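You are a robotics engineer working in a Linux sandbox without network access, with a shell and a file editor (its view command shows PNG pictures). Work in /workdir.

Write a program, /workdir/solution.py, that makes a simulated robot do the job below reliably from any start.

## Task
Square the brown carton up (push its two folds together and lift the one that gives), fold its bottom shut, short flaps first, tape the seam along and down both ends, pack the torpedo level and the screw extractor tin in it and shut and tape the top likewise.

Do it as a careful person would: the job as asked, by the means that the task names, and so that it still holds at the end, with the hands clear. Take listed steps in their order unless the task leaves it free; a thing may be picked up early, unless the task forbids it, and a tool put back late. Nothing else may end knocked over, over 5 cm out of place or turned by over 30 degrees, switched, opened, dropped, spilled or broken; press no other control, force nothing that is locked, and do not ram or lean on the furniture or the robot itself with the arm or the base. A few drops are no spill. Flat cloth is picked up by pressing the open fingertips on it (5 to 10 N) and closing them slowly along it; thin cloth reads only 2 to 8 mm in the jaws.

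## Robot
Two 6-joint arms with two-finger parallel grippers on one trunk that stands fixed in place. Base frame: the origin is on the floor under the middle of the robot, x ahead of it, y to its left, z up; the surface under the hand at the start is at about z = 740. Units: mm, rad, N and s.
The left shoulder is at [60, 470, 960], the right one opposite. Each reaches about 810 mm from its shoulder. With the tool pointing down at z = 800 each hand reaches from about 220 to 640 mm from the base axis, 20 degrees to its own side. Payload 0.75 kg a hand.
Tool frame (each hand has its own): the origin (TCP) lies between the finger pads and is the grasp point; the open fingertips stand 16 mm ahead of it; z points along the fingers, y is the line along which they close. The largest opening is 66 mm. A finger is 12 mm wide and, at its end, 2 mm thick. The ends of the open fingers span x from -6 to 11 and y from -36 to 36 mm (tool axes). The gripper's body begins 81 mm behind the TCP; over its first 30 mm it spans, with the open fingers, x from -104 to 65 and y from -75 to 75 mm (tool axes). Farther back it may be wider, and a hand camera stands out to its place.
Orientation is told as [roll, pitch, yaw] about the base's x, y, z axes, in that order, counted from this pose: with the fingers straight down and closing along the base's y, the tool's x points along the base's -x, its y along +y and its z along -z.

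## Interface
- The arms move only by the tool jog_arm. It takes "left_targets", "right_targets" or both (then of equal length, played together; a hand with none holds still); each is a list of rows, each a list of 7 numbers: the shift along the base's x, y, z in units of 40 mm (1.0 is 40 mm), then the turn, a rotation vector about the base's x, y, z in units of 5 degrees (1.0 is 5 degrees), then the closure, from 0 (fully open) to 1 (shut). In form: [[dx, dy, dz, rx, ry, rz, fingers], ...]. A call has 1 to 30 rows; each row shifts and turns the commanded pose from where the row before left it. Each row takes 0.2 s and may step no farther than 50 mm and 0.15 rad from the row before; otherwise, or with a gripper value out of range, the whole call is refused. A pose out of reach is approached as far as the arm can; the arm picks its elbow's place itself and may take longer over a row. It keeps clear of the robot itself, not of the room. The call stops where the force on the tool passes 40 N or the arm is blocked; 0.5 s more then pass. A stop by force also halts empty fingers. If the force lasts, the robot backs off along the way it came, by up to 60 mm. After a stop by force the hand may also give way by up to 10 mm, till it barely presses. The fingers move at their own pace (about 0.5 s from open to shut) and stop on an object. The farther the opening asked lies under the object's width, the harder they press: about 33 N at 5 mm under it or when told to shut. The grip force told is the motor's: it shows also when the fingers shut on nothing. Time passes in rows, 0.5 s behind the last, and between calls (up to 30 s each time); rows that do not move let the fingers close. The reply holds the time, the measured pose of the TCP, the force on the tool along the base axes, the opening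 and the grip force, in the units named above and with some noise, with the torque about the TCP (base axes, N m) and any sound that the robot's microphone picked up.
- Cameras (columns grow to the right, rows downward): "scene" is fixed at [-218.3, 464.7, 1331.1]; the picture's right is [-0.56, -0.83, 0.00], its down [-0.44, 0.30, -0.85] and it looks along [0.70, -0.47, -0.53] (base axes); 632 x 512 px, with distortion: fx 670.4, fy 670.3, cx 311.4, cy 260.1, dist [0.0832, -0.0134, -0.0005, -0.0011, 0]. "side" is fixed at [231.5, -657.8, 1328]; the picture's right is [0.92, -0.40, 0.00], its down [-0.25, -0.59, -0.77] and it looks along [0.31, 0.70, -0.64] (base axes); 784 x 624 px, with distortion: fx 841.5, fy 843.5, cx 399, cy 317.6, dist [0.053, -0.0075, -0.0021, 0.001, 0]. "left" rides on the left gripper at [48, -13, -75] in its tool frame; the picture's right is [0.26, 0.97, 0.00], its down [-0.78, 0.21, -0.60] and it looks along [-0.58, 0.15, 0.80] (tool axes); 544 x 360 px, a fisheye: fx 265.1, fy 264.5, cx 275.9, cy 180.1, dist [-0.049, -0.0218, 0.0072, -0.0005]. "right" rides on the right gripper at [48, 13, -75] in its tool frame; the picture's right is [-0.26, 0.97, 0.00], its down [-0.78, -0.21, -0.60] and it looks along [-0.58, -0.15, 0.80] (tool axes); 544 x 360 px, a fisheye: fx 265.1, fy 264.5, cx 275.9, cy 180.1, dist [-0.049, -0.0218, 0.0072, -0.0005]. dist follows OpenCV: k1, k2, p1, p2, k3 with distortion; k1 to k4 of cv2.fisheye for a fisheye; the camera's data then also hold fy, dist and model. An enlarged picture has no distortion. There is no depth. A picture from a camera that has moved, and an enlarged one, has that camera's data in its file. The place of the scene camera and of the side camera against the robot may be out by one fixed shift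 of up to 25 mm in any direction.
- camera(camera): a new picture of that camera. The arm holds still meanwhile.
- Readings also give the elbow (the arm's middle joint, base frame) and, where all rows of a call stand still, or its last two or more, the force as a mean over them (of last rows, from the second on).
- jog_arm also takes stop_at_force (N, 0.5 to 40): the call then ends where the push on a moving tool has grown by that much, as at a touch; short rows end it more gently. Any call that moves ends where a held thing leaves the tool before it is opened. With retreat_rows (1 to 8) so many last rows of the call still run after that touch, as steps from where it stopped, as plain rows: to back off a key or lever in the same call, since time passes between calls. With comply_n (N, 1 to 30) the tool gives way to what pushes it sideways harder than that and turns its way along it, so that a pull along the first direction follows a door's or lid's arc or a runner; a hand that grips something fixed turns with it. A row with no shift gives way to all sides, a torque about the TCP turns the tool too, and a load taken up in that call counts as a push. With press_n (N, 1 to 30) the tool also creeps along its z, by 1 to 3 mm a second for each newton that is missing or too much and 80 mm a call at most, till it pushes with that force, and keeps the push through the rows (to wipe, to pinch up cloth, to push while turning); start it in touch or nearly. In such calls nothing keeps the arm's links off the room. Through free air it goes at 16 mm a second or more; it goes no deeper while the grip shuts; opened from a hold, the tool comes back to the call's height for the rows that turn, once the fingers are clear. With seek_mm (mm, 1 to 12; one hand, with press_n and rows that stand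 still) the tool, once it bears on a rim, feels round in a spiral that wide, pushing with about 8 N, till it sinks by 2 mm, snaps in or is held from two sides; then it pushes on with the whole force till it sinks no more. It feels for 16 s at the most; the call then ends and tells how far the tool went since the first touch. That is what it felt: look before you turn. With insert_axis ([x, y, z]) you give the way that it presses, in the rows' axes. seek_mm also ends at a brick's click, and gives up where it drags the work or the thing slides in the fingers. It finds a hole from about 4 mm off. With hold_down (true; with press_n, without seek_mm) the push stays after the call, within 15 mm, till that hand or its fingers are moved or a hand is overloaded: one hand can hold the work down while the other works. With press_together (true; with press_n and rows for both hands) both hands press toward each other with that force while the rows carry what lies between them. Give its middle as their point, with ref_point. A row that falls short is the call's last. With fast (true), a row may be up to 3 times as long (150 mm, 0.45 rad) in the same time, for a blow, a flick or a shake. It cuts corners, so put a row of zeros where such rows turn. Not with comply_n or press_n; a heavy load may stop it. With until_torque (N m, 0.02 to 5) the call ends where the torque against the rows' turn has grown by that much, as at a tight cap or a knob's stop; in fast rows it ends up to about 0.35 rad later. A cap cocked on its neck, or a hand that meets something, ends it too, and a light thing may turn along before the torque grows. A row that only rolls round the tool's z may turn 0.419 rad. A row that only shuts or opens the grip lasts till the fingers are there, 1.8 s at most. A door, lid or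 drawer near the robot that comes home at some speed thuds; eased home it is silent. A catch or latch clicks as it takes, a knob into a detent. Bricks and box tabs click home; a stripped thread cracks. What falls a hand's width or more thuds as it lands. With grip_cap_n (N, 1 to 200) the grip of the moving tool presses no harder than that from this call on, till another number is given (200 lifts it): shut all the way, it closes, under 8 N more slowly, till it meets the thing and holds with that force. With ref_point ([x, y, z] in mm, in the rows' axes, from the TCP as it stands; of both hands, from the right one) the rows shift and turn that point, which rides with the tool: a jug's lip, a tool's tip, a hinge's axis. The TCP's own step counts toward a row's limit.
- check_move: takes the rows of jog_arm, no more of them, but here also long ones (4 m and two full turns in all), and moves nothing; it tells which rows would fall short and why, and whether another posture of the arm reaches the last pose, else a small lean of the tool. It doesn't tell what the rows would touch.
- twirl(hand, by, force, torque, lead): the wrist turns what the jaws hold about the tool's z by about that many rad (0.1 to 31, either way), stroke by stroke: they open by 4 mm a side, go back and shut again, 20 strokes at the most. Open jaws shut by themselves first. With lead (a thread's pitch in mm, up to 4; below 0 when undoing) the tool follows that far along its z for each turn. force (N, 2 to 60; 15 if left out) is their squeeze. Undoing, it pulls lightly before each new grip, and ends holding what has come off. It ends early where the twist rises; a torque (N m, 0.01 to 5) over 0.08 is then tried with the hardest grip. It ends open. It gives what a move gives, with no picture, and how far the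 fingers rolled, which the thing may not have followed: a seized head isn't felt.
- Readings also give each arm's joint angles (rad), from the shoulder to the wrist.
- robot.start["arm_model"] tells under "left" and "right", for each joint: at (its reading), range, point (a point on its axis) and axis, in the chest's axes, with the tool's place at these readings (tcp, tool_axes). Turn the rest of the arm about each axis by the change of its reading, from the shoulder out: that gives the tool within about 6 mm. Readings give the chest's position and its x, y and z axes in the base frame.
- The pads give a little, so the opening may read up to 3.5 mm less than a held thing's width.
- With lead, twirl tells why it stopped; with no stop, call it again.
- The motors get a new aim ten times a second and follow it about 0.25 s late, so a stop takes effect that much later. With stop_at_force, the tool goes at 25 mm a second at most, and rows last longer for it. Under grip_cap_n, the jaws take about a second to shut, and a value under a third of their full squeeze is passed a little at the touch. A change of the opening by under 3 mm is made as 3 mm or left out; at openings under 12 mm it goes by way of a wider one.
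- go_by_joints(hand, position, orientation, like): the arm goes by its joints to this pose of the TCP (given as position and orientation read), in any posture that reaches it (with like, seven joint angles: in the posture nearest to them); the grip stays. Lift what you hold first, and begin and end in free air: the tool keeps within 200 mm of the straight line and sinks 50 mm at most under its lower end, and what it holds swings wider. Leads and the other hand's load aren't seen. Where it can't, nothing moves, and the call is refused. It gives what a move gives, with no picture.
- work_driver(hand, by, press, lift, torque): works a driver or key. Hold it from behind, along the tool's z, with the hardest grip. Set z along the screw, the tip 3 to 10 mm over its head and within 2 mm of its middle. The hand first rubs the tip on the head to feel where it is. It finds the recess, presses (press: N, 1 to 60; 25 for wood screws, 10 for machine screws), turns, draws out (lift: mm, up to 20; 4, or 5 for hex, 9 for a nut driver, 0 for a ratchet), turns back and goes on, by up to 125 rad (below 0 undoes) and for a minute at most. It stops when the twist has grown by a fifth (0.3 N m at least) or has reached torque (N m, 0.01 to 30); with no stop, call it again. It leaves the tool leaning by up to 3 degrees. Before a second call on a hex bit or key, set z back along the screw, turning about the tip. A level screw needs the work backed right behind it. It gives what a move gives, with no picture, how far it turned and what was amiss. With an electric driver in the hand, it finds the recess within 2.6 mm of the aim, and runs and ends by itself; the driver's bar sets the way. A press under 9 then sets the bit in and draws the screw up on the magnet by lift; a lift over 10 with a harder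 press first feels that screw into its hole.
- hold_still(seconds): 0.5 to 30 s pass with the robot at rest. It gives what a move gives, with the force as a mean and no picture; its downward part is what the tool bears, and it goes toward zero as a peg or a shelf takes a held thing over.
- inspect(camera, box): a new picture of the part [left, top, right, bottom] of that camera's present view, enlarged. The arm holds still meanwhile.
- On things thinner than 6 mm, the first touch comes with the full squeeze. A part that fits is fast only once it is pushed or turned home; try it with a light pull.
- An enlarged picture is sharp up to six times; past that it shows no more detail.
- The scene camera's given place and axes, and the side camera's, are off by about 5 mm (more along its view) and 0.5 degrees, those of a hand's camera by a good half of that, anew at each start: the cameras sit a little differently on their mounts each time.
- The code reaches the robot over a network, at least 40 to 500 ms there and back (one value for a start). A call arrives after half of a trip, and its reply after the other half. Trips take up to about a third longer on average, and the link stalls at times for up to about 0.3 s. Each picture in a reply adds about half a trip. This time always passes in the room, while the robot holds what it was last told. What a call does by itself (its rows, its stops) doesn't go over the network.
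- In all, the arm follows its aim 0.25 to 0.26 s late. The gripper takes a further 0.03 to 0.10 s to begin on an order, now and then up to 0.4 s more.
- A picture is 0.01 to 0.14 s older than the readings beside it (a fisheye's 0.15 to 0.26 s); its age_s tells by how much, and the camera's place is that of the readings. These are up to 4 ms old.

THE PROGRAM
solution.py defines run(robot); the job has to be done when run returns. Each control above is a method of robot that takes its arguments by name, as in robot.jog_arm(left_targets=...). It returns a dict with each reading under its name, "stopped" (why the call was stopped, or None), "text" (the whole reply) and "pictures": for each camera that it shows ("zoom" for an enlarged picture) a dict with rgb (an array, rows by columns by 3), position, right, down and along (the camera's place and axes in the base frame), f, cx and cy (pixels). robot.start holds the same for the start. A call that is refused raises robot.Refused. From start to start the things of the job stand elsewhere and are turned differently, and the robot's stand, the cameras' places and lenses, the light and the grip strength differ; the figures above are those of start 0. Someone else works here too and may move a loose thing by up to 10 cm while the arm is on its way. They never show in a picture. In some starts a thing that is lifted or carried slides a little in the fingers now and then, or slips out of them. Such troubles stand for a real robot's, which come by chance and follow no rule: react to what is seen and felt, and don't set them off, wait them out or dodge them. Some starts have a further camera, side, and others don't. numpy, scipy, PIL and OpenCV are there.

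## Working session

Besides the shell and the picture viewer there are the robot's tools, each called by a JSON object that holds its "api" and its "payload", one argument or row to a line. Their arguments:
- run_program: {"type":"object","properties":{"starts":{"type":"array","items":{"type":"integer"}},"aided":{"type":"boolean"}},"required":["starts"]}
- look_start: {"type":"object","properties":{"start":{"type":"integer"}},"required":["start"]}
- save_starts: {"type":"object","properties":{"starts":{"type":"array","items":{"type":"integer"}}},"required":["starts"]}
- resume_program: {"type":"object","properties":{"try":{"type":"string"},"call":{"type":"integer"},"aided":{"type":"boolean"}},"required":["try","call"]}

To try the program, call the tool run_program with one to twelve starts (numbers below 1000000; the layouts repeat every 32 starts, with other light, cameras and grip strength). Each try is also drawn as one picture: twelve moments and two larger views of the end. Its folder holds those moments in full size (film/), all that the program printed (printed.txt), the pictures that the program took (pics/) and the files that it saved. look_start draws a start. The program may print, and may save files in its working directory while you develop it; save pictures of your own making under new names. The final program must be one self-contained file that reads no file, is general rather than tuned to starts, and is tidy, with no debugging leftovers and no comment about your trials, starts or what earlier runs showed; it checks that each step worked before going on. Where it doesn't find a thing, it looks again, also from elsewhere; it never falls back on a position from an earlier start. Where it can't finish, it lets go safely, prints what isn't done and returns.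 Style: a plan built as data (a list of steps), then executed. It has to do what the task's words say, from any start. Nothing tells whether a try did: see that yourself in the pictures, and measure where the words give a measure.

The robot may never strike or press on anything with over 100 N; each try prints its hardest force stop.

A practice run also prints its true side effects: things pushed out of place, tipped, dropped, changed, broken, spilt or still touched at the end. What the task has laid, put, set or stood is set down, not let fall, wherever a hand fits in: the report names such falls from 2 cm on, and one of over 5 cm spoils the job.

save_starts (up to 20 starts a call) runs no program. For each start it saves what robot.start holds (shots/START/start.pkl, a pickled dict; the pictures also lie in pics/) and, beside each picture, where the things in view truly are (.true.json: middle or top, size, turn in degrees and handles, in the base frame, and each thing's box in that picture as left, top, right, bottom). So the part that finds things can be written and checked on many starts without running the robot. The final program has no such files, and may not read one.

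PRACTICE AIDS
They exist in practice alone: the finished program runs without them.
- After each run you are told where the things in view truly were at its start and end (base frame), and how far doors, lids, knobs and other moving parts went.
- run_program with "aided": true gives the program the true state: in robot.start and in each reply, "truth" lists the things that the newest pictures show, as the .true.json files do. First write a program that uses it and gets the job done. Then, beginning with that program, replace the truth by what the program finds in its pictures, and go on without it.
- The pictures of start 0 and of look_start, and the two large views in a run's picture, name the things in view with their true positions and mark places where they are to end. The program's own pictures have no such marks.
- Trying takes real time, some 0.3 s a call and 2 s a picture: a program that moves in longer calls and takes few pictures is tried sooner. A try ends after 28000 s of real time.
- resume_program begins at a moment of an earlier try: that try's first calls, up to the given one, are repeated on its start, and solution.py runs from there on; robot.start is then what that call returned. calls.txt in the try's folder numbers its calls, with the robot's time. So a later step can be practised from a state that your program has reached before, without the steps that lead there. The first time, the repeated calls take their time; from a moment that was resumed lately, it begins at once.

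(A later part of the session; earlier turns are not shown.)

```bash
cd /workdir && wc -l src/*.py && cat src/a_arms.py
```

```text
  285 src/a_arms.py
  333 src/b_sight.py
  281 src/c_things.py
  254 src/d_carton.py
  147 src/e_tape.py
   87 src/f_plan.py
  139 src/z_dev.py
 1526 total
"""Erects the brown carton, packs the torpedo level and the screw extractor tin in it and tapes it shut.

The job is the list PLAN at the end of this file. Everything is found with the two hand cameras.
"""
from collections import Counter, namedtuple
from contextlib import suppress
from copy import copy
from itertools import product

import cv2
import numpy as np
from scipy.ndimage import map_coordinates
from scipy.spatial.transform import Rotation

# ---------------------------------------------------------------- geometry
# Poses are 4 x 4 matrices; lengths are in mm and angles in degrees unless noted.


def at(x=0.0, y=0.0, z=0.0):
    pose = np.eye(4)
    pose[:3, 3] = x, y, z
    return pose


def turn(rotvec):
    pose = np.eye(4)
    pose[:3, :3] = cv2.Rodrigues(np.asarray(rotvec, float))[0]
    return pose


def rx(angle):
    return turn([np.radians(angle), 0, 0])


def ry(angle):
    return turn([0, np.radians(angle), 0])


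def rz(angle):
    return turn([0, 0, np.radians(angle)])


def inv(pose):
    return np.linalg.inv(pose)


def place(pose):
    return pose[:3, 3]


def heading(pose):
    return np.degrees(np.arctan2(pose[1, 0], pose[0, 0]))


def carry(pose, points):
    return np.asarray(points, float) @ pose[:3, :3].T + pose[:3, 3]


def between(a, b):
    """Shift and rotation vector (rad), in base axes, that lead from pose a to pose b."""
    return place(b) - place(a), Rotation.from_matrix(b[:3, :3] @ a[:3, :3].T).as_rotvec()


def blend(a, b, part):
    shift, rotvec = between(a, b)
    pose = turn(rotvec * part) @ a
    pose[:3, 3] = place(a) + shift * part
    return pose


def sind(angle):
    return np.sin(np.radians(angle))


def cosd(angle):
    return np.cos(np.radians(angle))


def norm(vector):
    return float(np.linalg.norm(vector))


def wrap(angle, period=360.0):
    return (angle + period / 2) % period - period / 2


# ---------------------------------------------------------------- arms

HANDS = ("left", "right")
SIDE = {"left": 1, "right": -1}
TABLE = 740.0
DOWN = np.diag([-1.0, 1.0, -1.0, 1.0])
TIPS = at(z=-16)  # pose of the fingertips -> pose of the TCP
UPPER_ARM, ELBOW_OFFSET, FOREARM, WRIST = np.hypot(300, 60), np.arctan2(60, 300), 300.0, 199.7
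REACH = 590.0  # shoulder to wrist
LIMITS = np.array([[-3.05, 3.05], [-1.81, 1.22], [0.04, 3.10], [-3.05, 3.05], [-1.83, 2.19], [-3.05, 3.05]])
FRICTION = np.array([0.003, 0.014, 0.0083, 0, 0, 0])  # rad by which each joint trails its aim
STIFFNESS = np.array([150e3, 160e3, 230e3, 120e3, 120e3, 120e3])  # N mm / rad
RAISED = np.radians([0, -4, 82])  # the first three joints of an arm that has room to turn its wrist
HOME = {hand: at(380, SIDE[hand] * 330, 1040) @ DOWN for hand in HANDS}


def shoulder(hand):
    return np.array([60.0, 470.0 * SIDE[hand], 960.0])


def stretch(hand, pose):
    return norm(carry(pose, [0, 0, -WRIST]) - shoulder(hand))


def joints_for(hand, pose, bend=1):
    """The six joint angles (rad) for a TCP pose; the sign of `bend` tells which way the wrist is bent."""
    wrist = carry(pose, [0, 0, -WRIST]) - shoulder(hand)
    span = np.clip(norm(wrist), 20.0, UPPER_ARM + FOREARM - 0.5)
    swing = np.arctan2(wrist[1], wrist[0])
    lift = (np.pi / 2 - np.arctan2(wrist[2], np.hypot(*wrist[:2]))
            - np.arccos((UPPER_ARM ** 2 + span ** 2 - FOREARM ** 2) / (2 * UPPER_ARM * span)))
    elbow = np.pi - np.arccos((UPPER_ARM ** 2 + FOREARM ** 2 - span ** 2) / (2 * UPPER_ARM * FOREARM))
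    m = (turn([0, np.pi / 2 - lift - elbow, 0]) @ turn([0, 0, -swing]) @ pose @ ry(-90))[:3, :3]
    roll, pitch, spin = np.arctan2(m[1, 0], -m[2, 0]), np.arccos(np.clip(m[0, 0], -1, 1)), np.arctan2(m[0, 1], m[0, 2])
    sign, half = -SIDE[hand], np.pi * (bend < 0)
    return np.array([sign * swing, lift - ELBOW_OFFSET, elbow + ELBOW_OFFSET,
                     wrap(sign * roll + half, 2 * np.pi), pitch * np.cos(half), wrap(sign * spin + half, 2 * np.pi)])


def links(hand, q):
    """Elbow, wrist and TCP pose for six joint angles."""
    sign = -SIDE[hand]
    base = at(*shoulder(hand)) @ turn([0, 0, sign * q[0]])
    elbow = base @ turn([0, q[1] + ELBOW_OFFSET, 0]) @ at(z=UPPER_ARM)
    wrist = elbow @ turn([0, q[2] - ELBOW_OFFSET - np.pi / 2, 0]) @ at(x=FOREARM)
    tool = wrist @ turn([sign * q[3], 0, 0]) @ turn([0, q[4], 0]) @ turn([sign * q[5], 0, 0]) @ ry(90) @ at(z=WRIST)
    return place(elbow), place(wrist), tool


def give(hand, q, force, point):
    """How far the joints' aims have to lie ahead for a point of the hand to push with this force."""
    if not np.any(force):
        return np.zeros(6)
    before = carry(links(hand, q)[2], point)
    return np.array([(carry(links(hand, q + nudge)[2], point) - before) @ force / 1e-4 for nudge in np.eye(6) * 1e-4]) / STIFFNESS


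def slack(q):
    return float(np.minimum(q - LIMITS[:, 0], LIMITS[:, 1] - q).min())


def comfortable(hand, pose):
    q = joints_for(hand, pose)
    return stretch(hand, pose) < REACH - 4 and slack(q) > 0.15 and q[4] > 0.25


def closure(width):
    return 1 - min(width, 66) / 66


class Trouble(Exception):
    """Something did not work."""


def require(condition, trouble):
    if not condition:
        raise Trouble(trouble)


class Arms:
    """Moves the hands along paths and makes up for the friction and the give of the soft joints."""

    def __init__(self, robot):
        self.robot = robot
        self.reply = robot.start
        self.heard = Counter()
        self.errors = {hand: np.zeros(12) for hand in HANDS}  # of the six joints' readings and of the camera's mount
        self.aim = {hand: self.pose(hand) for hand in HANDS}
        self.lead = {hand: np.zeros(6) for hand in HANDS}  # of the joints' aims, against friction
        self.push = {hand: np.zeros(3) for hand in HANDS}
        self.point = {hand: np.zeros(3) for hand in HANDS}  # that pushes, in the tool's axes
        self.grip = {hand: 0.0 for hand in HANDS}

    def joints(self, hand):
        return np.delete(self.reply[hand + "_joint angles"], 2)

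    def pose(self, hand):
        pose = turn(Rotation.from_euler("xyz", self.reply[hand + "_orientation"]).as_rotvec()) @ DOWN
        pose[:3, 3] = self.reply[hand + "_position"]
        q = self.joints(hand)
        return links(hand, q + np.radians(self.errors[hand][:6]))[2] @ inv(links(hand, q)[2]) @ pose

    def width(self, hand):
        return self.reply[hand + "_width"]

    def rows(self, hand, beats):
        """The rows of jog_arm for a list of (pose, closure, force)."""
        bend, zero = self.joints(hand)[4], np.radians(self.errors[hand][:6])

        def command(q):
            return links(hand, q + self.lead[hand] + give(hand, q, self.push[hand], self.point[hand]))[2]

        q = joints_for(hand, self.aim[hand], bend) - zero
        sent, rows = command(q), []
        for pose, self.grip[hand], self.push[hand] in beats:
            beyond = max(0.0, stretch(hand, pose) - REACH)
            self.aim[hand] = at(*(shoulder(hand) - carry(pose, [0, 0, -WRIST])) * beyond / (beyond + REACH)) @ pose
            before, q = q, joints_for(hand, self.aim[hand], bend) - zero
            self.lead[hand] = np.clip(self.lead[hand] + 5 * (q - before), -FRICTION, FRICTION)
            target = command(q)
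            shift, rotvec = between(sent, target)
            part = min(1.0, 49 / max(norm(shift), 1e-6), 0.147 / max(norm(rotvec), 1e-6))
            sent = blend(sent, target, part)
            rows.append([float(v) for v in (*shift * part / 40, *np.degrees(rotvec * part) / 5, self.grip[hand])])
        return rows

    def jog(self, beats):
        try:
            self.reply = self.robot.jog_arm(**{hand + "_targets": self.rows(hand, part) for hand, part in beats.items()})
            stopped = self.reply["stopped"]
            self.heard.update(self.reply["text"].partition("heard: ")[2].split("\n")[0].split(", "))
        except self.robot.Refused as refusal:
            stopped = f"a move was refused ({refusal})"
        for hand in beats:
            if stopped or f"{hand} hand out of reach" in self.reply["text"]:
                self.aim[hand], self.lead[hand], self.push[hand] = self.pose(hand), np.zeros(6), np.zeros(3)
        require(not stopped, stopped)

    def move(self, paths, step=25.0, grip=None, push=None, touch=False, rest=0):
        """Play equally long lists of poses, one list a hand, with `step` mm a row at most and `rest` still rows.

        `grip` and `push` give, by hand, the closure and the force to end with. With `touch` the hands end against
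        something and keep their aims; in free air the next move starts from where they have got to."""
        paths = {hand: [self.aim[hand], *(path if isinstance(path, list) else [path])] for hand, path in paths.items()}
        spans = [[between(a, b) for a, b in zip(path, path[1:])] for path in paths.values()]
        counts = [int(np.ceil(max(max(norm(shift) / step, norm(rotvec) / min(0.115, step / 150), 0.1) for shift, rotvec in legs)))
                  for legs in zip(*spans)]
        total, beats = sum(counts), {}
        for hand, path in paths.items():
            poses = [blend(a, b, (k + 1) / count) for a, b, count in zip(path, path[1:], counts) for k in range(count)]
            more_grip = (grip or {}).get(hand, self.grip[hand]) - self.grip[hand]
            more_push = (push or {}).get(hand, np.zeros(3)) - self.push[hand]
            beats[hand] = [(pose, self.grip[hand] + more_grip * min(1, k / total), self.push[hand] + more_push * min(1, k / min(4, total + rest)))
                           for k, pose in enumerate(poses + path[-1:] * rest, 1)]
        for first in range(0, total + rest, 30):
            self.jog({hand: part[first:first + 30] for hand, part in beats.items()})
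        for hand in paths:
            if not touch and not self.push[hand].any():
                self.aim[hand] = self.pose(hand)

    def press(self, forces):
        """Push with these forces where the hands are."""
        self.move({hand: self.aim[hand] for hand in forces}, push=forces, rest=2)

    def fingers(self, hand, width, touch=False):
        self.move({hand: self.aim[hand]}, grip={hand: closure(width)}, touch=touch, rest=2)

    def settle(self, targets, within=2.5):
        """Creep the hands onto their targets in free air."""
        for _ in range(2):
            off = {hand: pose for hand, pose in targets.items() if norm(place(self.pose(hand)) - place(pose)) > within}
            if off:
                self.move(off, step=10)

    def swing(self, targets, grip=None):
        """Go to the targets with the joints turning evenly."""
        ends = {hand: [joints_for(hand, pose, self.joints(hand)[4]) for pose in (self.aim[hand], target)] for hand, target in targets.items()}
        for count in range(1, 200):
            paths = {hand: [links(hand, q)[2] for q in np.linspace(*pair, count + 1)] for hand, pair in ends.items()}
            legs = [between(a, b) for path in paths.values() for a, b in zip(path, path[1:])]
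            if all(norm(shift) < 38 and norm(rotvec) < 0.11 for shift, rotvec in legs):
                break
        self.move({hand: path[1:] for hand, path in paths.items()}, step=40, grip=grip, rest=1)

    def travel(self, hand, target, grip=None, high=False):
        """Swing to the target, by way of the raised arm if told so or if the wrist has far to turn."""
        wrists = [joints_for(hand, pose, self.joints(hand)[4])[3:] for pose in (self.aim[hand], target)]
        if high or abs(wrists[0][0] - wrists[1][0]) > 1:
            for wrist in wrists:
                self.swing({hand: links(hand, np.r_[RAISED, wrist])[2]})
        self.swing({hand: target}, grip)

    def view(self, hand):
        view = View(self.robot.camera(camera=hand)["pictures"][hand], hand, self.joints(hand))
        view.pose = view.corrected(self.errors[hand])
        return view

    def views(self):
        return [self.view(hand) for hand in HANDS]
```

```bash
cd /workdir && cat src/b_sight.py
```

```text
# ---------------------------------------------------------------- seeing


class View:
    """One picture of a hand's fisheye camera, with the camera's pose (columns: right, down, along, position)."""

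    def __init__(self, picture, hand, joints):
        self.hand, self.joints = hand, joints
        self.rgb = np.asarray(picture["rgb"], np.float32)
        self.pose = np.eye(4)
        self.pose[:3] = np.column_stack([picture[key] for key in ("right", "down", "along", "position")])
        self.pose[:3, :3] = Rotation.from_matrix(self.pose[:3, :3]).as_matrix()
        self.mount = inv(links(hand, joints)[2]) @ self.pose
        self.focal = np.array([picture["f"], picture["fy"]])
        self.centre = np.array([picture["cx"], picture["cy"]])
        self.dist = np.asarray(picture["dist"], float)
        smooth = cv2.GaussianBlur(self.rgb, (0, 0), 2)
        bright = smooth.min(axis=2)
        plain = (bright > 0.6 * np.percentile(bright, 95)) & (np.ptp(smooth, axis=2) < 0.3 * bright) & (smooth.max(axis=2) < 250)
        white = np.median(smooth[plain], axis=0) if plain.sum() > 500 else np.full(3, 170.0)
        self.rgb = self.rgb / white.astype(np.float32)
        smooth = cv2.GaussianBlur(self.rgb, (0, 0), 1)
        black = (smooth.max(axis=2) < 0.2) & (np.ptp(smooth, axis=2) < 0.07)
        black = cv2.morphologyEx(black.astype(np.uint8), cv2.MORPH_OPEN, np.ones((7, 7), np.uint8))
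        self.hidden = cv2.dilate(black, np.ones((7, 7), np.uint8)).astype(np.float32)

    def corrected(self, errors):
        """Where the camera truly was, given the errors of the joints' readings and of its mount."""
        return nudged(links(self.hand, self.joints + np.radians(errors[:6]))[2] @ self.mount, errors[6:])

    def pixels(self, points, pose=None):
        pose = self.pose if pose is None else pose
        local = (np.asarray(points, float) - place(pose)) @ pose[:3, :3]
        radius = np.hypot(local[..., :1], local[..., 1:2]) + 1e-9
        angle = np.minimum(np.arctan2(radius, local[..., 2:]), 1.5)
        return local[..., :2] / radius * angle * np.polyval([*self.dist[::-1], 1], angle ** 2) * self.focal + self.centre

    def rays(self, pixels):
        """Directions, in the camera's axes, in which the camera sees these pixels."""
        flat = (np.asarray(pixels, float) - self.centre) / self.focal
        angle = radius = np.linalg.norm(flat, axis=-1, keepdims=True) + 1e-9
        for _ in range(8):
            angle = radius / np.polyval([*self.dist[::-1], 1], angle ** 2)
        return np.concatenate([flat / radius * np.sin(angle), np.cos(angle)], axis=-1)

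    def sample(self, image, pixels, outside=np.nan):
        values = map_coordinates(image, [pixels[..., 1].ravel(), pixels[..., 0].ravel()], order=1, cval=outside)
        return values.reshape(pixels.shape[:-1])

    def tint(self, colour):
        """A mix of the colours that is zero on everything grey."""
        mix = cv2.GaussianBlur(self.rgb @ np.asarray(colour.mix, np.float32), (0, 0), 0.7)
        return colour.most * np.tanh(mix / colour.most)

    def mask(self, colour):
        """1 where the picture has this colour (a range of hues, least saturation), -1 where not, 0 on the robot."""
        hue, saturation, value = cv2.split(cv2.cvtColor(cv2.GaussianBlur(self.rgb, (0, 0), 0.8), cv2.COLOR_RGB2HSV))
        has = (np.abs(wrap(hue - colour.hue)) < colour.within) & (saturation > colour.saturation) & (value > 0.12)
        return np.where(has, 1.0, self.hidden - 1).astype(np.float32)


Colour = namedtuple("Colour", "hue within saturation mix most")
BROWN = Colour(31, 11, 0.3, (1, 0, -1), 1.0)
YELLOW = Colour(48, 9, 0.55, (-0.6, 1.6, -1), 0.25)
BLUE = Colour(222, 25, 0.35, (-1, 0, 1), 0.2)
RED = Colour(0, 13, 0.5, (1, 0, -1), 0.5)
ORANGE = Colour(28, 12, 0.7, (0.3, 0.7, -1), 0.4)
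FINGER_CORNER = np.array([9.7, 0.0, 15.8])
CELL = 4.0  # of the map of the table
MAP = np.stack(np.meshgrid(np.arange(100, 860, CELL), np.arange(-860, 640, CELL), indexing="ij"), axis=-1)


def search(views, colour, size, height, yaws):
    """Where on the table a rectangle of this colour, size and height matches best: x, y, yaw and a score up to 1."""
    points = np.dstack([MAP, np.full(MAP.shape[:2], TABLE + height)])
    votes = np.array([view.sample(view.mask(colour), view.pixels(points), 0.0) for view in views])
    votes = (votes.sum(axis=0) / np.maximum(np.abs(votes).sum(axis=0), 1)).astype(np.float32)
    span = np.arange(-(norm(size) / 2 + 24) // CELL, (norm(size) / 2 + 24) // CELL + 2) * CELL
    grid, best = np.stack(np.meshgrid(span, span, indexing="ij"), axis=-1), (0.0, 0.0, 0.0, -1.0)
    for yaw in yaws:
        beyond = (np.abs(grid @ rz(yaw)[:2, :2]) - np.array(size) / 2).max(axis=2)
        inside, around = beyond < 0, (beyond > 0) & (beyond < 24)
        scores = cv2.filter2D(votes, -1, (inside / inside.sum() - around / around.sum()) / 2, borderType=cv2.BORDER_CONSTANT)
        if scores.max() > best[3]:
            best = (*MAP[np.unravel_index(scores.argmax(), scores.shape)], yaw, float(scores.max()))
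    return best


def mount_error(views):
    """How far a hand's camera sits from its told place, by the corners of the open fingertips in its pictures."""
    view, bright, rays = views[0], np.percentile([view.rgb.max(axis=2) for view in views], 70, axis=0), []
    for side in (-1, 1):
        origin = (view.pixels(FINGER_CORNER + [0, 33 * side, 0], view.mount) - 25).astype(int)
        patch = cv2.getRectSubPix(bright.astype(np.float32), (50, 50), tuple(origin + 24.5))
        patch = cv2.resize(patch, None, fx=6, fy=6, interpolation=cv2.INTER_CUBIC)
        regions = cv2.connectedComponents((patch < 0.5 * np.percentile(patch, 75) + 0.05).astype(np.uint8))[1]
        finger = np.argwhere(regions == np.bincount(regions[regions > 0], minlength=2).argmax())[:, ::-1] / 6 - 5 / 12 + origin
        rays.append(view.mount[:3, :3] @ view.rays(finger[np.argmax(finger @ [-0.35 * side, -1])]))
    ranges = np.linalg.lstsq(np.column_stack([-rays[0], rays[1]]), [0, 66, 0], rcond=None)[0]
    error = (FINGER_CORNER - place(view.mount) - ranges @ rays / 2) @ view.mount[:3, :3]
    return error if norm(error) < 14 else np.zeros(3)


def pierced(eye, points, faces, short=0.0):
    """Whether the rays from the eye through the points meet a face; `short`: only that far in front of the point."""
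    rays = points - eye
    normal = np.cross(faces[:, 2] - faces[:, 0], faces[:, 3] - faces[:, 1])
    depth = np.einsum("fk,fk->f", faces[:, 0] - eye, normal) / (rays @ normal.T + 1e-9)
    fans = np.cross(faces - eye, np.roll(faces, -1, axis=1) - eye)
    inside = (np.einsum("nk,fsk->nfs", rays, fans) <= 0).all(axis=2) & (depth > 0)
    if short:
        inside &= depth < 1 - short / np.linalg.norm(rays, axis=1, keepdims=True)
    return inside.any(axis=1)


class Outline:
    """Points on the edges that a view shows of a shape (an array of four-cornered faces, turning left from outside)."""

    def __init__(self, view, faces, spacing=8.0):
        eye = place(view.pose)
        normal = np.cross(faces[:, 2] - faces[:, 0], faces[:, 3] - faces[:, 1])
        normal /= np.linalg.norm(normal, axis=1, keepdims=True)
        toward = eye - faces.mean(axis=1)
        front = np.einsum("fk,fk->f", toward, normal) > 0.03 * np.linalg.norm(toward, axis=1)
        sides = np.roll(faces, -1, axis=1) - faces
        counts = np.round(np.linalg.norm(sides, axis=2) / spacing).astype(int) * front[:, None]
        self.face, self.side = np.divmod(np.repeat(np.arange(counts.size), counts.ravel()), 4)
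        self.part = np.concatenate([(np.arange(n) + 0.5) / max(n, 1) for n in counts.ravel()])[:, None]
        points, along = self.points(faces), sides[self.face, self.side]
        along /= np.linalg.norm(along, axis=1, keepdims=True)
        outward = np.cross(along, eye - points)
        outward *= np.linalg.norm(eye - points, axis=1, keepdims=True) / np.linalg.norm(outward, axis=1, keepdims=True) / view.focal[0]
        pixels = view.pixels(points)
        run = view.pixels(points + along) - pixels
        self.across = np.column_stack([-run[:, 1], run[:, 0]]) / (np.linalg.norm(run, axis=1, keepdims=True) + 1e-9)
        self.free = ~(pierced(eye, points + 3 * outward, faces[front]) | pierced(eye, points + 6 * outward, faces[front]))
        keep = ~pierced(eye, points, faces[front], short=2.0) & (view.sample(view.hidden, pixels, 1.0) < 0.5)
        for name in ("face", "side", "part", "across", "free"):
            setattr(self, name, getattr(self, name)[keep])

    def points(self, faces):
        return faces[self.face, self.side] * (1 - self.part) + faces[self.face, (self.side + 1) % 4] * self.part


def find_edges(view, tint, pixels, across, free, reach):
    """For each point, how far along `across` the picture has its edge, and how clear that edge is (0 to 1)."""
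    steps = np.arange(-reach - 1.5, reach + 2, 0.5)
    lines = pixels[:, None] + steps[:, None] * across[:, None]
    along = across[:, None, ::-1] * [1.5, -1.5]
    values = sum(view.sample(tint, lines + side * along) for side in (-1, 0, 1)) / 3
    values[view.sample(view.hidden, lines, 1.0) > 0.5] = np.nan
    drop = np.nan_to_num(values[:, :-4] - values[:, 4:])
    drop = np.where(free[:, None], drop, np.abs(drop))
    steps = steps[2:-2]
    peaks = (drop[:, 1:-1] >= drop[:, :-2]) & (drop[:, 1:-1] >= drop[:, 2:]) & (drop[:, :-2] != 0) & (drop[:, 2:] != 0)
    best = 1 + np.argmax(peaks * drop[:, 1:-1] * np.exp(-(steps[1:-1] / (1.5 * reach)) ** 2), axis=1)
    rows = np.arange(len(best))
    before, top, after = (drop[rows, best + k] for k in (-1, 0, 1))
    offset = steps[best] + np.clip(0.25 * (after - before) / np.maximum(2 * top - before - after, 1e-6), -0.25, 0.25)
    return offset, np.clip((top - 0.02) / 0.05, 0, 1) * peaks[rows, best - 1]


def nudged(pose, change):
    """The pose shifted (mm) and turned (degrees) along its own axes."""
    return pose @ at(*change[:3]) @ turn(np.radians(change[3:]))


# `share` is the part of the outline that agrees with the pictures, `shares` the same by view, `count` its number of points.
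Fit = namedtuple("Fit", "values share shares count")


def fit(views, shape, guess, spread, colour, cameras=None, loose=(1, 1, 1, 0.25, 0.25, 0.25), reaches=(20, 14, 9, 6, 4, 3, 3), inner=0.0):
    """Fit shape(values) to the edges in the views.

    `spread` tells how far each value may lie from the guess and `loose` the same for the six numbers of each
    camera's pose. cameras(values) gives these poses if they depend on the values. `inner` is the weight of the
    edges that lie within the outline."""
    size = len(guess)
    prior = np.concatenate([guess, np.zeros(6 * len(views))])
    stiff = 1 / np.concatenate([spread, np.tile(loose, len(views))]) ** 2
    state, given = prior.copy(), [view.pose for view in views]
    cameras = cameras or (lambda values: given)
    tints = [view.tint(colour) for view in views]
    views = [copy(view) for view in views]
    for reach in reaches:
        faces, poses = shape(state[:size]), cameras(state[:size])
        others = [(shape(state[:size] + nudge), cameras(state[:size] + nudge)) for nudge in 0.01 * np.eye(size)]
        slopes, offsets, weights, frees = [], [], [], []
        for i, view in enumerate(views):
            own = slice(size + 6 * i, size + 6 * i + 6)
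            view.pose = nudged(poses[i], state[own])
            outline = Outline(view, faces)
            points = outline.points(faces)
            pixels = view.pixels(points)
            play = inv(poses[i]) @ view.pose
            moved = [view.pixels(outline.points(other), other_poses[i] @ play) for other, other_poses in others]
            moved += [view.pixels(points, nudged(poses[i], state[own] + nudge)) for nudge in 0.01 * np.eye(6)]
            slope = np.zeros((len(points), len(state)))
            slope[:, np.r_[:size, own]] = np.einsum("pnk,nk->np", np.array(moved) - pixels, outline.across) / 0.01
            offset, clear = find_edges(view, tints[i], pixels, outline.across, outline.free, reach)
            slopes.append(slope), offsets.append(offset), frees.append(outline.free)
            weights.append(clear * np.where(outline.free, 1.0, inner))
        slope, offset, weight, free = (np.concatenate(part) for part in (slopes, offsets, weights, frees))
        change = np.zeros(len(state))
        for scale in (reach, reach / 2, reach / 4, reach / 4):
            trust = weight / (1 + ((offset - slope @ change) / scale) ** 2) ** 2 / 4
            sureness = slope.T @ (slope * trust[:, None]) + np.diag(stiff)
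            change = np.linalg.solve(sureness, slope.T @ (trust * offset) + stiff * (prior - state))
        state += change
    agree = np.split((np.abs(offset - slope @ change) < 1.5) & (weight > 0.3) & free, np.cumsum([len(f) for f in frees])[:-1])
    shares = np.array([part.sum() / max(f.sum(), 1) for part, f in zip(agree, frees)])
    count = sum(part.sum() for part in agree)
    return Fit(state[:size], count / max(free.sum(), 1), shares, int(count))


def merit(found):
    return found.share * np.sqrt(found.count)


# ---------------------------------------------------------------- shapes

CARD = 3.7  # thickness
LENGTH, WIDTH, FLAP = 240.0, 170.0, 87.0
HINGE_LONG, HINGE_SHORT = 50.5, 46.8  # from the middle of the walls
LYING, ON_FLAPS, ON_BOTTOM = 0.0, 183.0, 100.0  # how the carton stands, by the height of its upper short flaps' hinges
FLAT = 88.0  # skew of the flat carton
UP, SHORT_DOWN, SHUT = (0, 0, 0, 0), (0, 90, 0, 74), (90, 90, 90, 90)  # angles of the near, right, far and left flap


def sheet(corner, along, up):
    """The two faces of a piece of card."""
    face = corner + np.array([0 * up, along, along + up, up])
    half = np.cross(along, up) / norm(along) / norm(up) * CARD / 2
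    return [face + half, (face - half)[::-1]]


def carton_shape(pose, skew, upper, lower):
    """The carton about its middle, the walls along z."""
    end, side, up = WIDTH * np.array([cosd(skew), -sind(skew), 0]), np.array([0, LENGTH, 0]), np.array([0, 0, 1.0])
    corners = np.array([side, 0 * side, end, end + side]) - (end + side) / 2
    faces = []
    for i in range(4):
        run = corners[(i + 1) % 4] - corners[i]
        along = run / norm(run)
        out = np.cross(along, up)
        corner, hinge, slot = corners[i] + out * CARD / 2, (HINGE_LONG, HINGE_SHORT)[i % 2], (0.0, 2.5)[i % 2]
        faces += sheet(corner - along * CARD / 2 - up * hinge, run + along * CARD, 2 * hinge * up)
        for sign, angle in ((1, upper[i]), (-1, lower[i])):
            faces += sheet(corner + along * slot + sign * hinge * up, run - 2 * along * slot, FLAP * (sign * up * cosd(angle) - out * sind(angle)))
    return carry(pose, faces)


def placed_carton(height, x, y, yaw, skew, *flaps):
    """The carton on the table: upright about x and y, or lying with the middle of its front wall there."""
    spot = at(x, y, TABLE) @ rz(yaw)
    if height == LYING:
        return carton_shape(spot @ at(0, -WIDTH / 2 * sind(skew), CARD + WIDTH / 2 * cosd(skew)) @ ry(-90), skew, UP, UP)
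    return carton_shape(spot @ at(z=height - HINGE_SHORT), skew, flaps, SHUT if height == ON_BOTTOM else UP)


def prism(ring, low, high):
    """The faces of an upright prism over a convex ring of an even number of corners."""
    floor, roof = (np.column_stack([ring, np.full(len(ring), z)]) for z in (low, high))
    faces = [[floor[i - 1], floor[i], roof[i], roof[i - 1]] for i in range(len(ring))]
    for i in range(len(ring) // 2 - 1):
        corners = [i, i + 1, -i - 2, -i - 1]
        faces += [roof[corners], floor[corners[::-1]]]
    return np.array(faces)


def oblong(length, width, cut=0.0):
    corners = np.array([[1, 1], [-1, 1], [-1, -1], [1, -1]]) * [length / 2, width / 2]
    if not cut:
        return corners
    return np.array([corner + cut * (other - corner) / norm(other - corner)
                     for i, corner in enumerate(corners) for other in (corners[i - 1], corners[i - 3])])


def disc(radius):
    return radius * np.column_stack([cosd(np.arange(0, 360, 22.5)), sind(np.arange(0, 360, 22.5))])


# `mark` is the length, width and height of the patch of colour by which a thing is first found.
Thing = namedtuple("Thing", "name hand colour mark length forms")
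# One way in which a thing can lie: its shape, its width between the fingers and its frame as seen from the mark.
Form = namedtuple("Form", "shape width origin")
Sighting = namedtuple("Sighting", "pose form")
TRAPEZOID = prism([[79.5, -18.5], [79.5, -5.5], [50, 18.5], [-50, 18.5], [-79.5, -5.5], [-79.5, -18.5]], -11, 11)
LEVEL = Thing("torpedo level", "left", YELLOW, (150, 30, 20), 159,
              [Form(carry(at(z=18.5) @ rx(90), TRAPEZOID), 22, at()), Form(carry(at(z=11), TRAPEZOID), 37, at()),
               Form(carry(at(z=11), TRAPEZOID), 37, rz(180))])
TIN = Thing("screw extractor tin", "left", BLUE, (110, 56, 20), 110, [Form(prism(oblong(110, 52, 4), 0, 30), 52, at())])
# The gun's frame lies in its roller: x points from the handle to the roller, y to the side with the roll, z along the roller.
ROLLER, ROLL = disc(12), disc(54.5) + [-104, 59.3]
GUN_SHAPE = np.concatenate([prism(oblong(129, 22) + [-229.5, 32], -14, 14), prism(ROLL, -24, 24)])
TAPE_SHAPE = prism(np.where(((ROLLER - ROLL) * disc(1)).sum(axis=1, keepdims=True) > 0, ROLLER, ROLL), -24, 24)
GUN = Thing("tape gun", "right", RED, (130, 30, 35), 295,
            [Form(carry(at(z=29), GUN_SHAPE), 22, rz(angle) @ at(229.5, -32)) for angle in (0, 180)])


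def refine(views, thing, rough):
    """A sighting fitted to the views, and that fit."""
    def pose(values):
        return rough.pose @ at(*values[:2]) @ rz(values[2])

    found = fit(views, lambda values: carry(pose(values), rough.form.shape), np.zeros(3), [20, 20, 10], thing.colour)
    return Sighting(pose(found.values), rough.form), found


def find(views, thing):
    """Where and how a thing lies on the table, or None if the views don't show it."""
    x, y, yaw, score = search(views, thing.colour, thing.mark[:2], thing.mark[2], range(-90, 90, 6))
    best, most = None, 0
    for form in thing.forms if score > 0.25 else ():
        sighting, found = refine(views, thing, Sighting(at(x, y, TABLE) @ rz(yaw) @ form.origin, form))
        worth = merit(found) * (1.1 if form is thing.forms[0] else 1)
        if found.share > 0.5 and found.count > 15 and worth > most:
            best, most = sighting, worth
    return best


def rummage(views, shape, guess):
    """The guess (x, y, yaw and more) moved to where the most corners of the shape look brown."""
    corners = shape([0, 0, 0, *guess[3:]]).reshape(-1, 3)
    corners += 0.08 * (corners.mean(axis=0) - corners)
    spots = np.array(list(product(np.arange(-135, 136, 15) + guess[0], np.arange(-135, 136, 15) + guess[1], [0])))
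    yaws, masks = np.arange(-48, 49, 8) + guess[2], [view.mask(BROWN) for view in views]
    scores = np.array([sum(view.sample(mask, view.pixels(carry(rz(yaw), corners) + spots[:, None]), 0.0).sum(axis=1)
                           for view, mask in zip(views, masks)) for yaw in yaws])
    turned, spot = np.unravel_index(scores.argmax(), scores.shape)
    return [*spots[spot, :2], yaws[turned], *guess[3:]]
```

```bash
cd /workdir && cat src/c_things.py
```

```text
# ---------------------------------------------------------------- the scene

# x, y, z, dip, slew and roll of the poses from which the hands look at the table
LOOKOUTS = {
    "left": [(360, 90, 940, 60, 30, -50), (420, 130, 910, 100, 0, -90), (470, 330, 920, 40, 20, -90),
             (340, 40, 1000, 50, -40, -20), (440, 10, 980, 20, 0, 50), (350, 240, 940, 20, -20, 60), (420, 260, 1000, 90, 0, 0)],
    "right": [(360, -170, 980, 80, 20, -30), (420, -150, 910, 40, 0, -50), (400, -270, 900, 100, -40, 80),
              (320, -250, 920, 50, -10, 60), (360, -440, 980, 20, 20, -60), (360, -450, 970, 30, -20, -90), (460, -520, 980, 90, 0, 0)],
}
SEARCH_PLACES = {"left": [(400, 330), (440, 170), (300, 120), (520, 380), (300, 460)],
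                 "right": [(420, -540), (380, -400), (480, -640), (300, -620), (330, -330)]}
Load = namedtuple("Load", "thing taken_at")


def close_to(pose, other, shift, angle):
    return norm(place(pose) - place(other)) < shift and abs(wrap(heading(pose) - heading(other), 180)) < angle


class Job(Arms):
    """The arms, with what is known of the carton and of the loose things."""

    def __init__(self, robot):
        super().__init__(robot)
        self.carton, self.height, self.skew, self.flaps = None, LYING, FLAT, UP
        self.things = {}  # the last sighting of each
        self.load = {hand: None for hand in HANDS}
        self.gun_place = None  # where the tape gun lay at first

    def rim(self):
        return self.carton @ at(z=self.height)

    def holds(self, hand):
        return self.load[hand] is not None and self.width(hand) > 12

    def see_carton(self, views):
        """Bring what is known of the carton up to date. Tells whether the views show it."""
        def shape(values):
            return placed_carton(self.height, *values)

        def fitted(guess):
            return fit(views, shape, guess, [20, 20, 6, 8 if self.height == LYING else 3, 10, 10, 10, 10], BROWN, inner=0.3)

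        here = [*place(self.carton)[:2], heading(self.carton)]
        found = fitted([*here, self.skew, *self.flaps])
        if found.share < 0.6:
            if self.height == LYING:
                forms = [(skew, *UP) for skew in (FLAT, 60, 30, 0)]
            else:
                forms = [(0, *flaps) for flaps in (UP, SHORT_DOWN, (50, 90, 0, 74), (50, 90, 50, 74), SHUT)]
            found = max([found] + [fitted(rummage(views, shape, [*here, *form])) for form in forms], key=merit)
        if found.share < 0.45:
            return False
        self.carton, self.skew, self.flaps = at(*found.values[:2], TABLE) @ rz(found.values[2]), found.values[3], found.values[4:]
        return True

    def look(self, targets):
        """Find the carton from the poses that targets() gives for its place, and again if it stood elsewhere."""
        for _ in range(3):
            before = self.carton
            self.swing(targets(), grip={hand: 0 for hand in targets()})
            require(self.see_carton([self.view(hand) for hand in targets()]), "the carton is not to be seen")
            if close_to(self.carton, before, 35, 15):
                return

    def spot(self, thing):
        """Look for a thing from where its hand is, then from elsewhere. Tells whether it lies where it was thought to."""
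        hand, before = thing.hand, self.things.get(thing.name)
        seen, elsewhere = find([self.view(hand)], thing), list(SEARCH_PLACES[hand])
        while seen is None and elsewhere:
            self.rise(hand, 1040)
            self.travel(hand, at(*elsewhere.pop(0), 1040) @ DOWN, grip={hand: 0})
            seen = find([self.view(hand)], thing)
        require(seen is not None, f"the {thing.name} is nowhere to be seen")
        self.things[thing.name] = seen
        return before is not None and len(elsewhere) == len(SEARCH_PLACES[hand]) and close_to(seen.pose, before.pose, 15, 12)

    def rise(self, hand, height):
        if self.aim[hand][2, 3] < height - 5:
            self.move({hand: at(z=height - self.aim[hand][2, 3]) @ self.aim[hand]})


def lookout(hand, x, y, z, dip, slew, roll):
    return at(x, y, z) @ rz(SIDE[hand] * slew) @ rx(SIDE[hand] * (dip - 90)) @ rz(roll) @ DOWN


def survey(job):
    """Find the flat carton and, with it as a target, the errors of both arms; then find the loose things."""
    views = []
    for i in range(len(LOOKOUTS["left"])):
        job.swing({hand: lookout(hand, *LOOKOUTS[hand][i]) for hand in HANDS})
        views += job.views()
    x, y, yaw, _ = search(views, BROWN, (274, 410), 10, range(-48, 49, 3))
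    guess = [*carry(at(x, y) @ rz(yaw), [0, WIDTH / 2, 0])[:2], yaw]
    for hand in HANDS:
        guess += [*np.zeros(6), *mount_error([view for view in views if view.hand == hand]), 0, 0, 0]

    def cameras(values):
        return [view.corrected(values[3:].reshape(2, 12)[HANDS.index(view.hand)]) for view in views]

    found = fit(views, lambda values: placed_carton(LYING, *values[:3], FLAT), guess,
                [40, 40, 10] + 2 * [1, 1, 1, 2.5, 2.5, 2.5, 0.7, 0.7, 0.7, 0.3, 0.3, 0.3], BROWN, cameras,
                loose=[0.7] * 3 + [0.15] * 3, reaches=(40, 28, 18, 12, 8, 5, 3, 3))
    require(found.share > 0.7, "the pictures of the flat carton don't agree")
    job.errors = dict(zip(HANDS, found.values[3:].reshape(2, 12)))
    job.aim = {hand: job.pose(hand) for hand in HANDS}
    job.carton = at(*found.values[:2], TABLE) @ rz(found.values[2])
    for view in views:
        view.pose = view.corrected(job.errors[view.hand])
    job.things = {thing.name: find(views, thing) for thing in (LEVEL, TIN, GUN)}


def all_found(job):
    for thing in (LEVEL, TIN, GUN):
        if job.things[thing.name] is None:
            job.spot(thing)
    return all(job.things.values())


# ---------------------------------------------------------------- loose things

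# Poses of the hand in a thing's frame: to look from, to pause at, to grip at, and as it is once the fingers have shut.
Grasp = namedtuple("Grasp", "look pause grip held")
HAND_CORNERS = np.array([[-104, 0, -81], [65, 0, -81], [0, 75, -81], [0, -75, -81]])
HANDLE = at(-186, 32, -1)  # where the tape gun is gripped, in its frame
GUN_STAND = at(470, -595, TABLE) @ rz(12) @ at(186, -32)  # where the right arm can take the gun as taping needs it
CLEAR_Y = 290.0  # the carton and the hands need the table up to here
PARKING = [at(x, y, TABLE) for y in (335, 405) for x in range(540, 339, -20)]


def first_grasp(thing, pose, options):
    """The first grasp that the thing's hand reaches, or None; options are (tilt along it, cant across it, shift)."""
    turns = sorted((0, 180), key=lambda angle: abs(wrap(heading(pose) + angle + 25 * SIDE[thing.hand])))
    for (tilt, cant, shift), half_turn in product(options, turns):
        point = rz(half_turn) @ at(shift, 0, 24 + abs(cant) / 3)
        grip = point @ rx(cant) @ ry(tilt) @ DOWN
        if carry(grip, HAND_CORNERS)[:, 2].min() > 15 and comfortable(thing.hand, pose @ grip):
            return Grasp(at(z=40) @ grip @ at(z=-90), at(z=20) @ grip @ at(z=-30), grip, point @ ry(tilt) @ DOWN)
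    return None


def from_above(thing, pose):
    return first_grasp(thing, pose, [(0, 0, 0)])


def leaning(thing, pose):
    options = product(range(-45, 46, 5), range(-28, 29, 7), np.linspace(-1, 1, 5) * (thing.length / 2 - 28))
    return first_grasp(thing, pose, sorted(options, key=lambda option: np.abs(option) @ [1, 4, 0.7]))


def by_handle(thing, pose):
    grip = at(z=29) @ HANDLE @ DOWN
    return Grasp(at(z=150) @ grip, at(z=50) @ grip, grip, grip)


def take(job, thing, way):
    """Grip a thing; way(thing, pose) gives the grasp, which is returned."""
    def planned():
        pose, form = job.things[thing.name]
        grasp = way(thing, pose)
        require(grasp is not None, f"the {thing.name} can't be gripped where it lies")
        return pose, form, grasp

    hand = thing.hand
    for _ in range(4):
        pose, _, grasp = planned()
        job.travel(hand, pose @ grasp.look, grip={hand: 0})
        if not job.spot(thing):
            job.rise(hand, 900)
            continue
        pose, form, grasp = planned()
        job.swing({hand: pose @ grasp.pause})
        job.settle({hand: pose @ grasp.pause})
        refine([job.view(hand)], thing, job.things[thing.name])
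        job.move({hand: pose @ grasp.grip}, step=10, grip={hand: closure(form.width + 30)})
        require(norm(place(job.pose(hand)) - place(pose @ grasp.grip)) < 10, f"the fingers did not get round the {thing.name}")
        job.settle({hand: pose @ grasp.grip}, within=4)
        job.fingers(hand, 0)
        require(abs(job.width(hand) - form.width) < 7, f"the fingers missed the {thing.name}")
        job.load[hand] = Load(thing, job.pose(hand))
        return grasp
    raise Trouble(f"the {thing.name} is not found twice in one place")


def release(job, hand, room=20):
    thing = job.load[hand].thing
    require(job.holds(hand), f"the {thing.name} slipped out of the fingers")
    job.load[hand] = None
    job.fingers(hand, job.width(hand) + room)


def bring(job, thing, grasp, goal, lift):
    """Carry the gripped thing low over the table, set it down at the goal and go up to look at it."""
    hand, (pose, form) = thing.hand, job.things[thing.name]
    job.move({hand: [at(z=lift) @ pose @ grasp.grip, at(z=lift) @ goal @ grasp.held]}, step=20)
    job.move({hand: at(z=-3) @ goal @ grasp.held}, step=10)
    release(job, hand)
    job.things[thing.name] = Sighting(goal, form)
    job.move({hand: at(z=130) @ job.aim[hand]})
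    job.swing({hand: goal @ grasp.look}, grip={hand: 0})


def put_back(job, hand):
    """Set what the hand holds down where it was taken."""
    thing, taken_at = job.load[hand] or (None, None)
    if thing is not None:
        job.travel(hand, at(z=75 if thing is GUN else 210) @ taken_at, high=thing is GUN)
        job.move({hand: at(z=25) @ taken_at}, step=15)
        job.move({hand: at(z=-3) @ taken_at}, step=8, touch=True)
        release(job, hand, room=40)
        job.move({hand: at(z=75) @ taken_at}, step=15, grip={hand: 0}, rest=1)


def spine(thing, pose):
    return carry(pose, np.linspace([-thing.length / 2, 0, 0], [thing.length / 2, 0, 0], 9))


def gap(job, thing, pose):
    """The room between a thing at this pose and the other one that goes into the carton."""
    other = TIN if thing.name == LEVEL.name else LEVEL
    width, beside = job.things[thing.name].form.width, job.things[other.name]
    return np.linalg.norm(spine(thing, pose)[:, None] - spine(other, beside.pose), axis=2).min() - (width + beside.form.width) / 2


def out_of_the_way(job, thing):
    pose, form = job.things[thing.name]
    return spine(thing, pose)[:, 1].min() - form.width / 2 > CLEAR_Y and gap(job, thing, pose) > 15 and from_above(thing, pose) is not None


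def first_goal(job, thing, grasp, goals):
    """The first goal with room for the gripped thing to which the hand can carry it."""
    start = job.things[thing.name].pose @ grasp.grip
    for goal in goals:
        if gap(job, thing, goal) > 30 and all(comfortable(thing.hand, blend(start, goal @ grasp.held, part)) for part in np.linspace(0.3, 1, 8)):
            return goal
    raise Trouble(f"there is no room for the {thing.name}")


def take_from_above(job, thing):
    """Grip a thing with the left hand upright; a far one is first drawn near by whichever hand gets at it."""
    for _ in range(3):
        if from_above(thing, job.things[thing.name].pose) is not None:
            break
        far = thing if leaning(thing, job.things[thing.name].pose) else thing._replace(hand="right")
        grasp, pose = take(job, far, leaning), job.things[thing.name].pose
        shifts = sorted(product(range(-210, 1, 15), range(0, 211, 15)),
                        key=lambda shift: norm(shift) + 4 * max(0, stretch("left", at(*shift, 24) @ pose @ DOWN) - 555))
        bring(job, far, grasp, first_goal(job, far, grasp, [at(*shift) @ pose for shift in shifts]), lift=40)
        job.spot(far)
        if far.hand == "right":
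            job.swing({"right": HOME["right"]})
    return take(job, thing, from_above)


def park(job, thing):
    """Put a thing that goes into the carton out of the carton's way."""
    if out_of_the_way(job, thing):
        job.travel("left", at(z=154) @ job.things[thing.name].pose @ DOWN, grip={"left": 0})
        return
    grasp = take_from_above(job, thing)
    turns = sorted((0, 180), key=lambda angle: abs(wrap(angle - heading(job.things[thing.name].pose))))
    bring(job, thing, grasp, first_goal(job, thing, grasp, [spot @ rz(angle) for spot in PARKING for angle in turns]), lift=45)


def parked(job, thing):
    job.spot(thing)
    return out_of_the_way(job, thing)


def shift_gun(job, goal):
    """Slide the tape gun to the goal, or to where it lay at first."""
    grasp = take(job, GUN, by_handle)
    if job.gun_place is None:
        job.gun_place = job.things[GUN.name].pose
    bring(job, GUN, grasp, job.gun_place if goal is None else goal, lift=12)


def gun_lies(job, goal):
    job.spot(GUN)
    return close_to(job.things[GUN.name].pose, job.gun_place if goal is None else goal, 25, 7)
```

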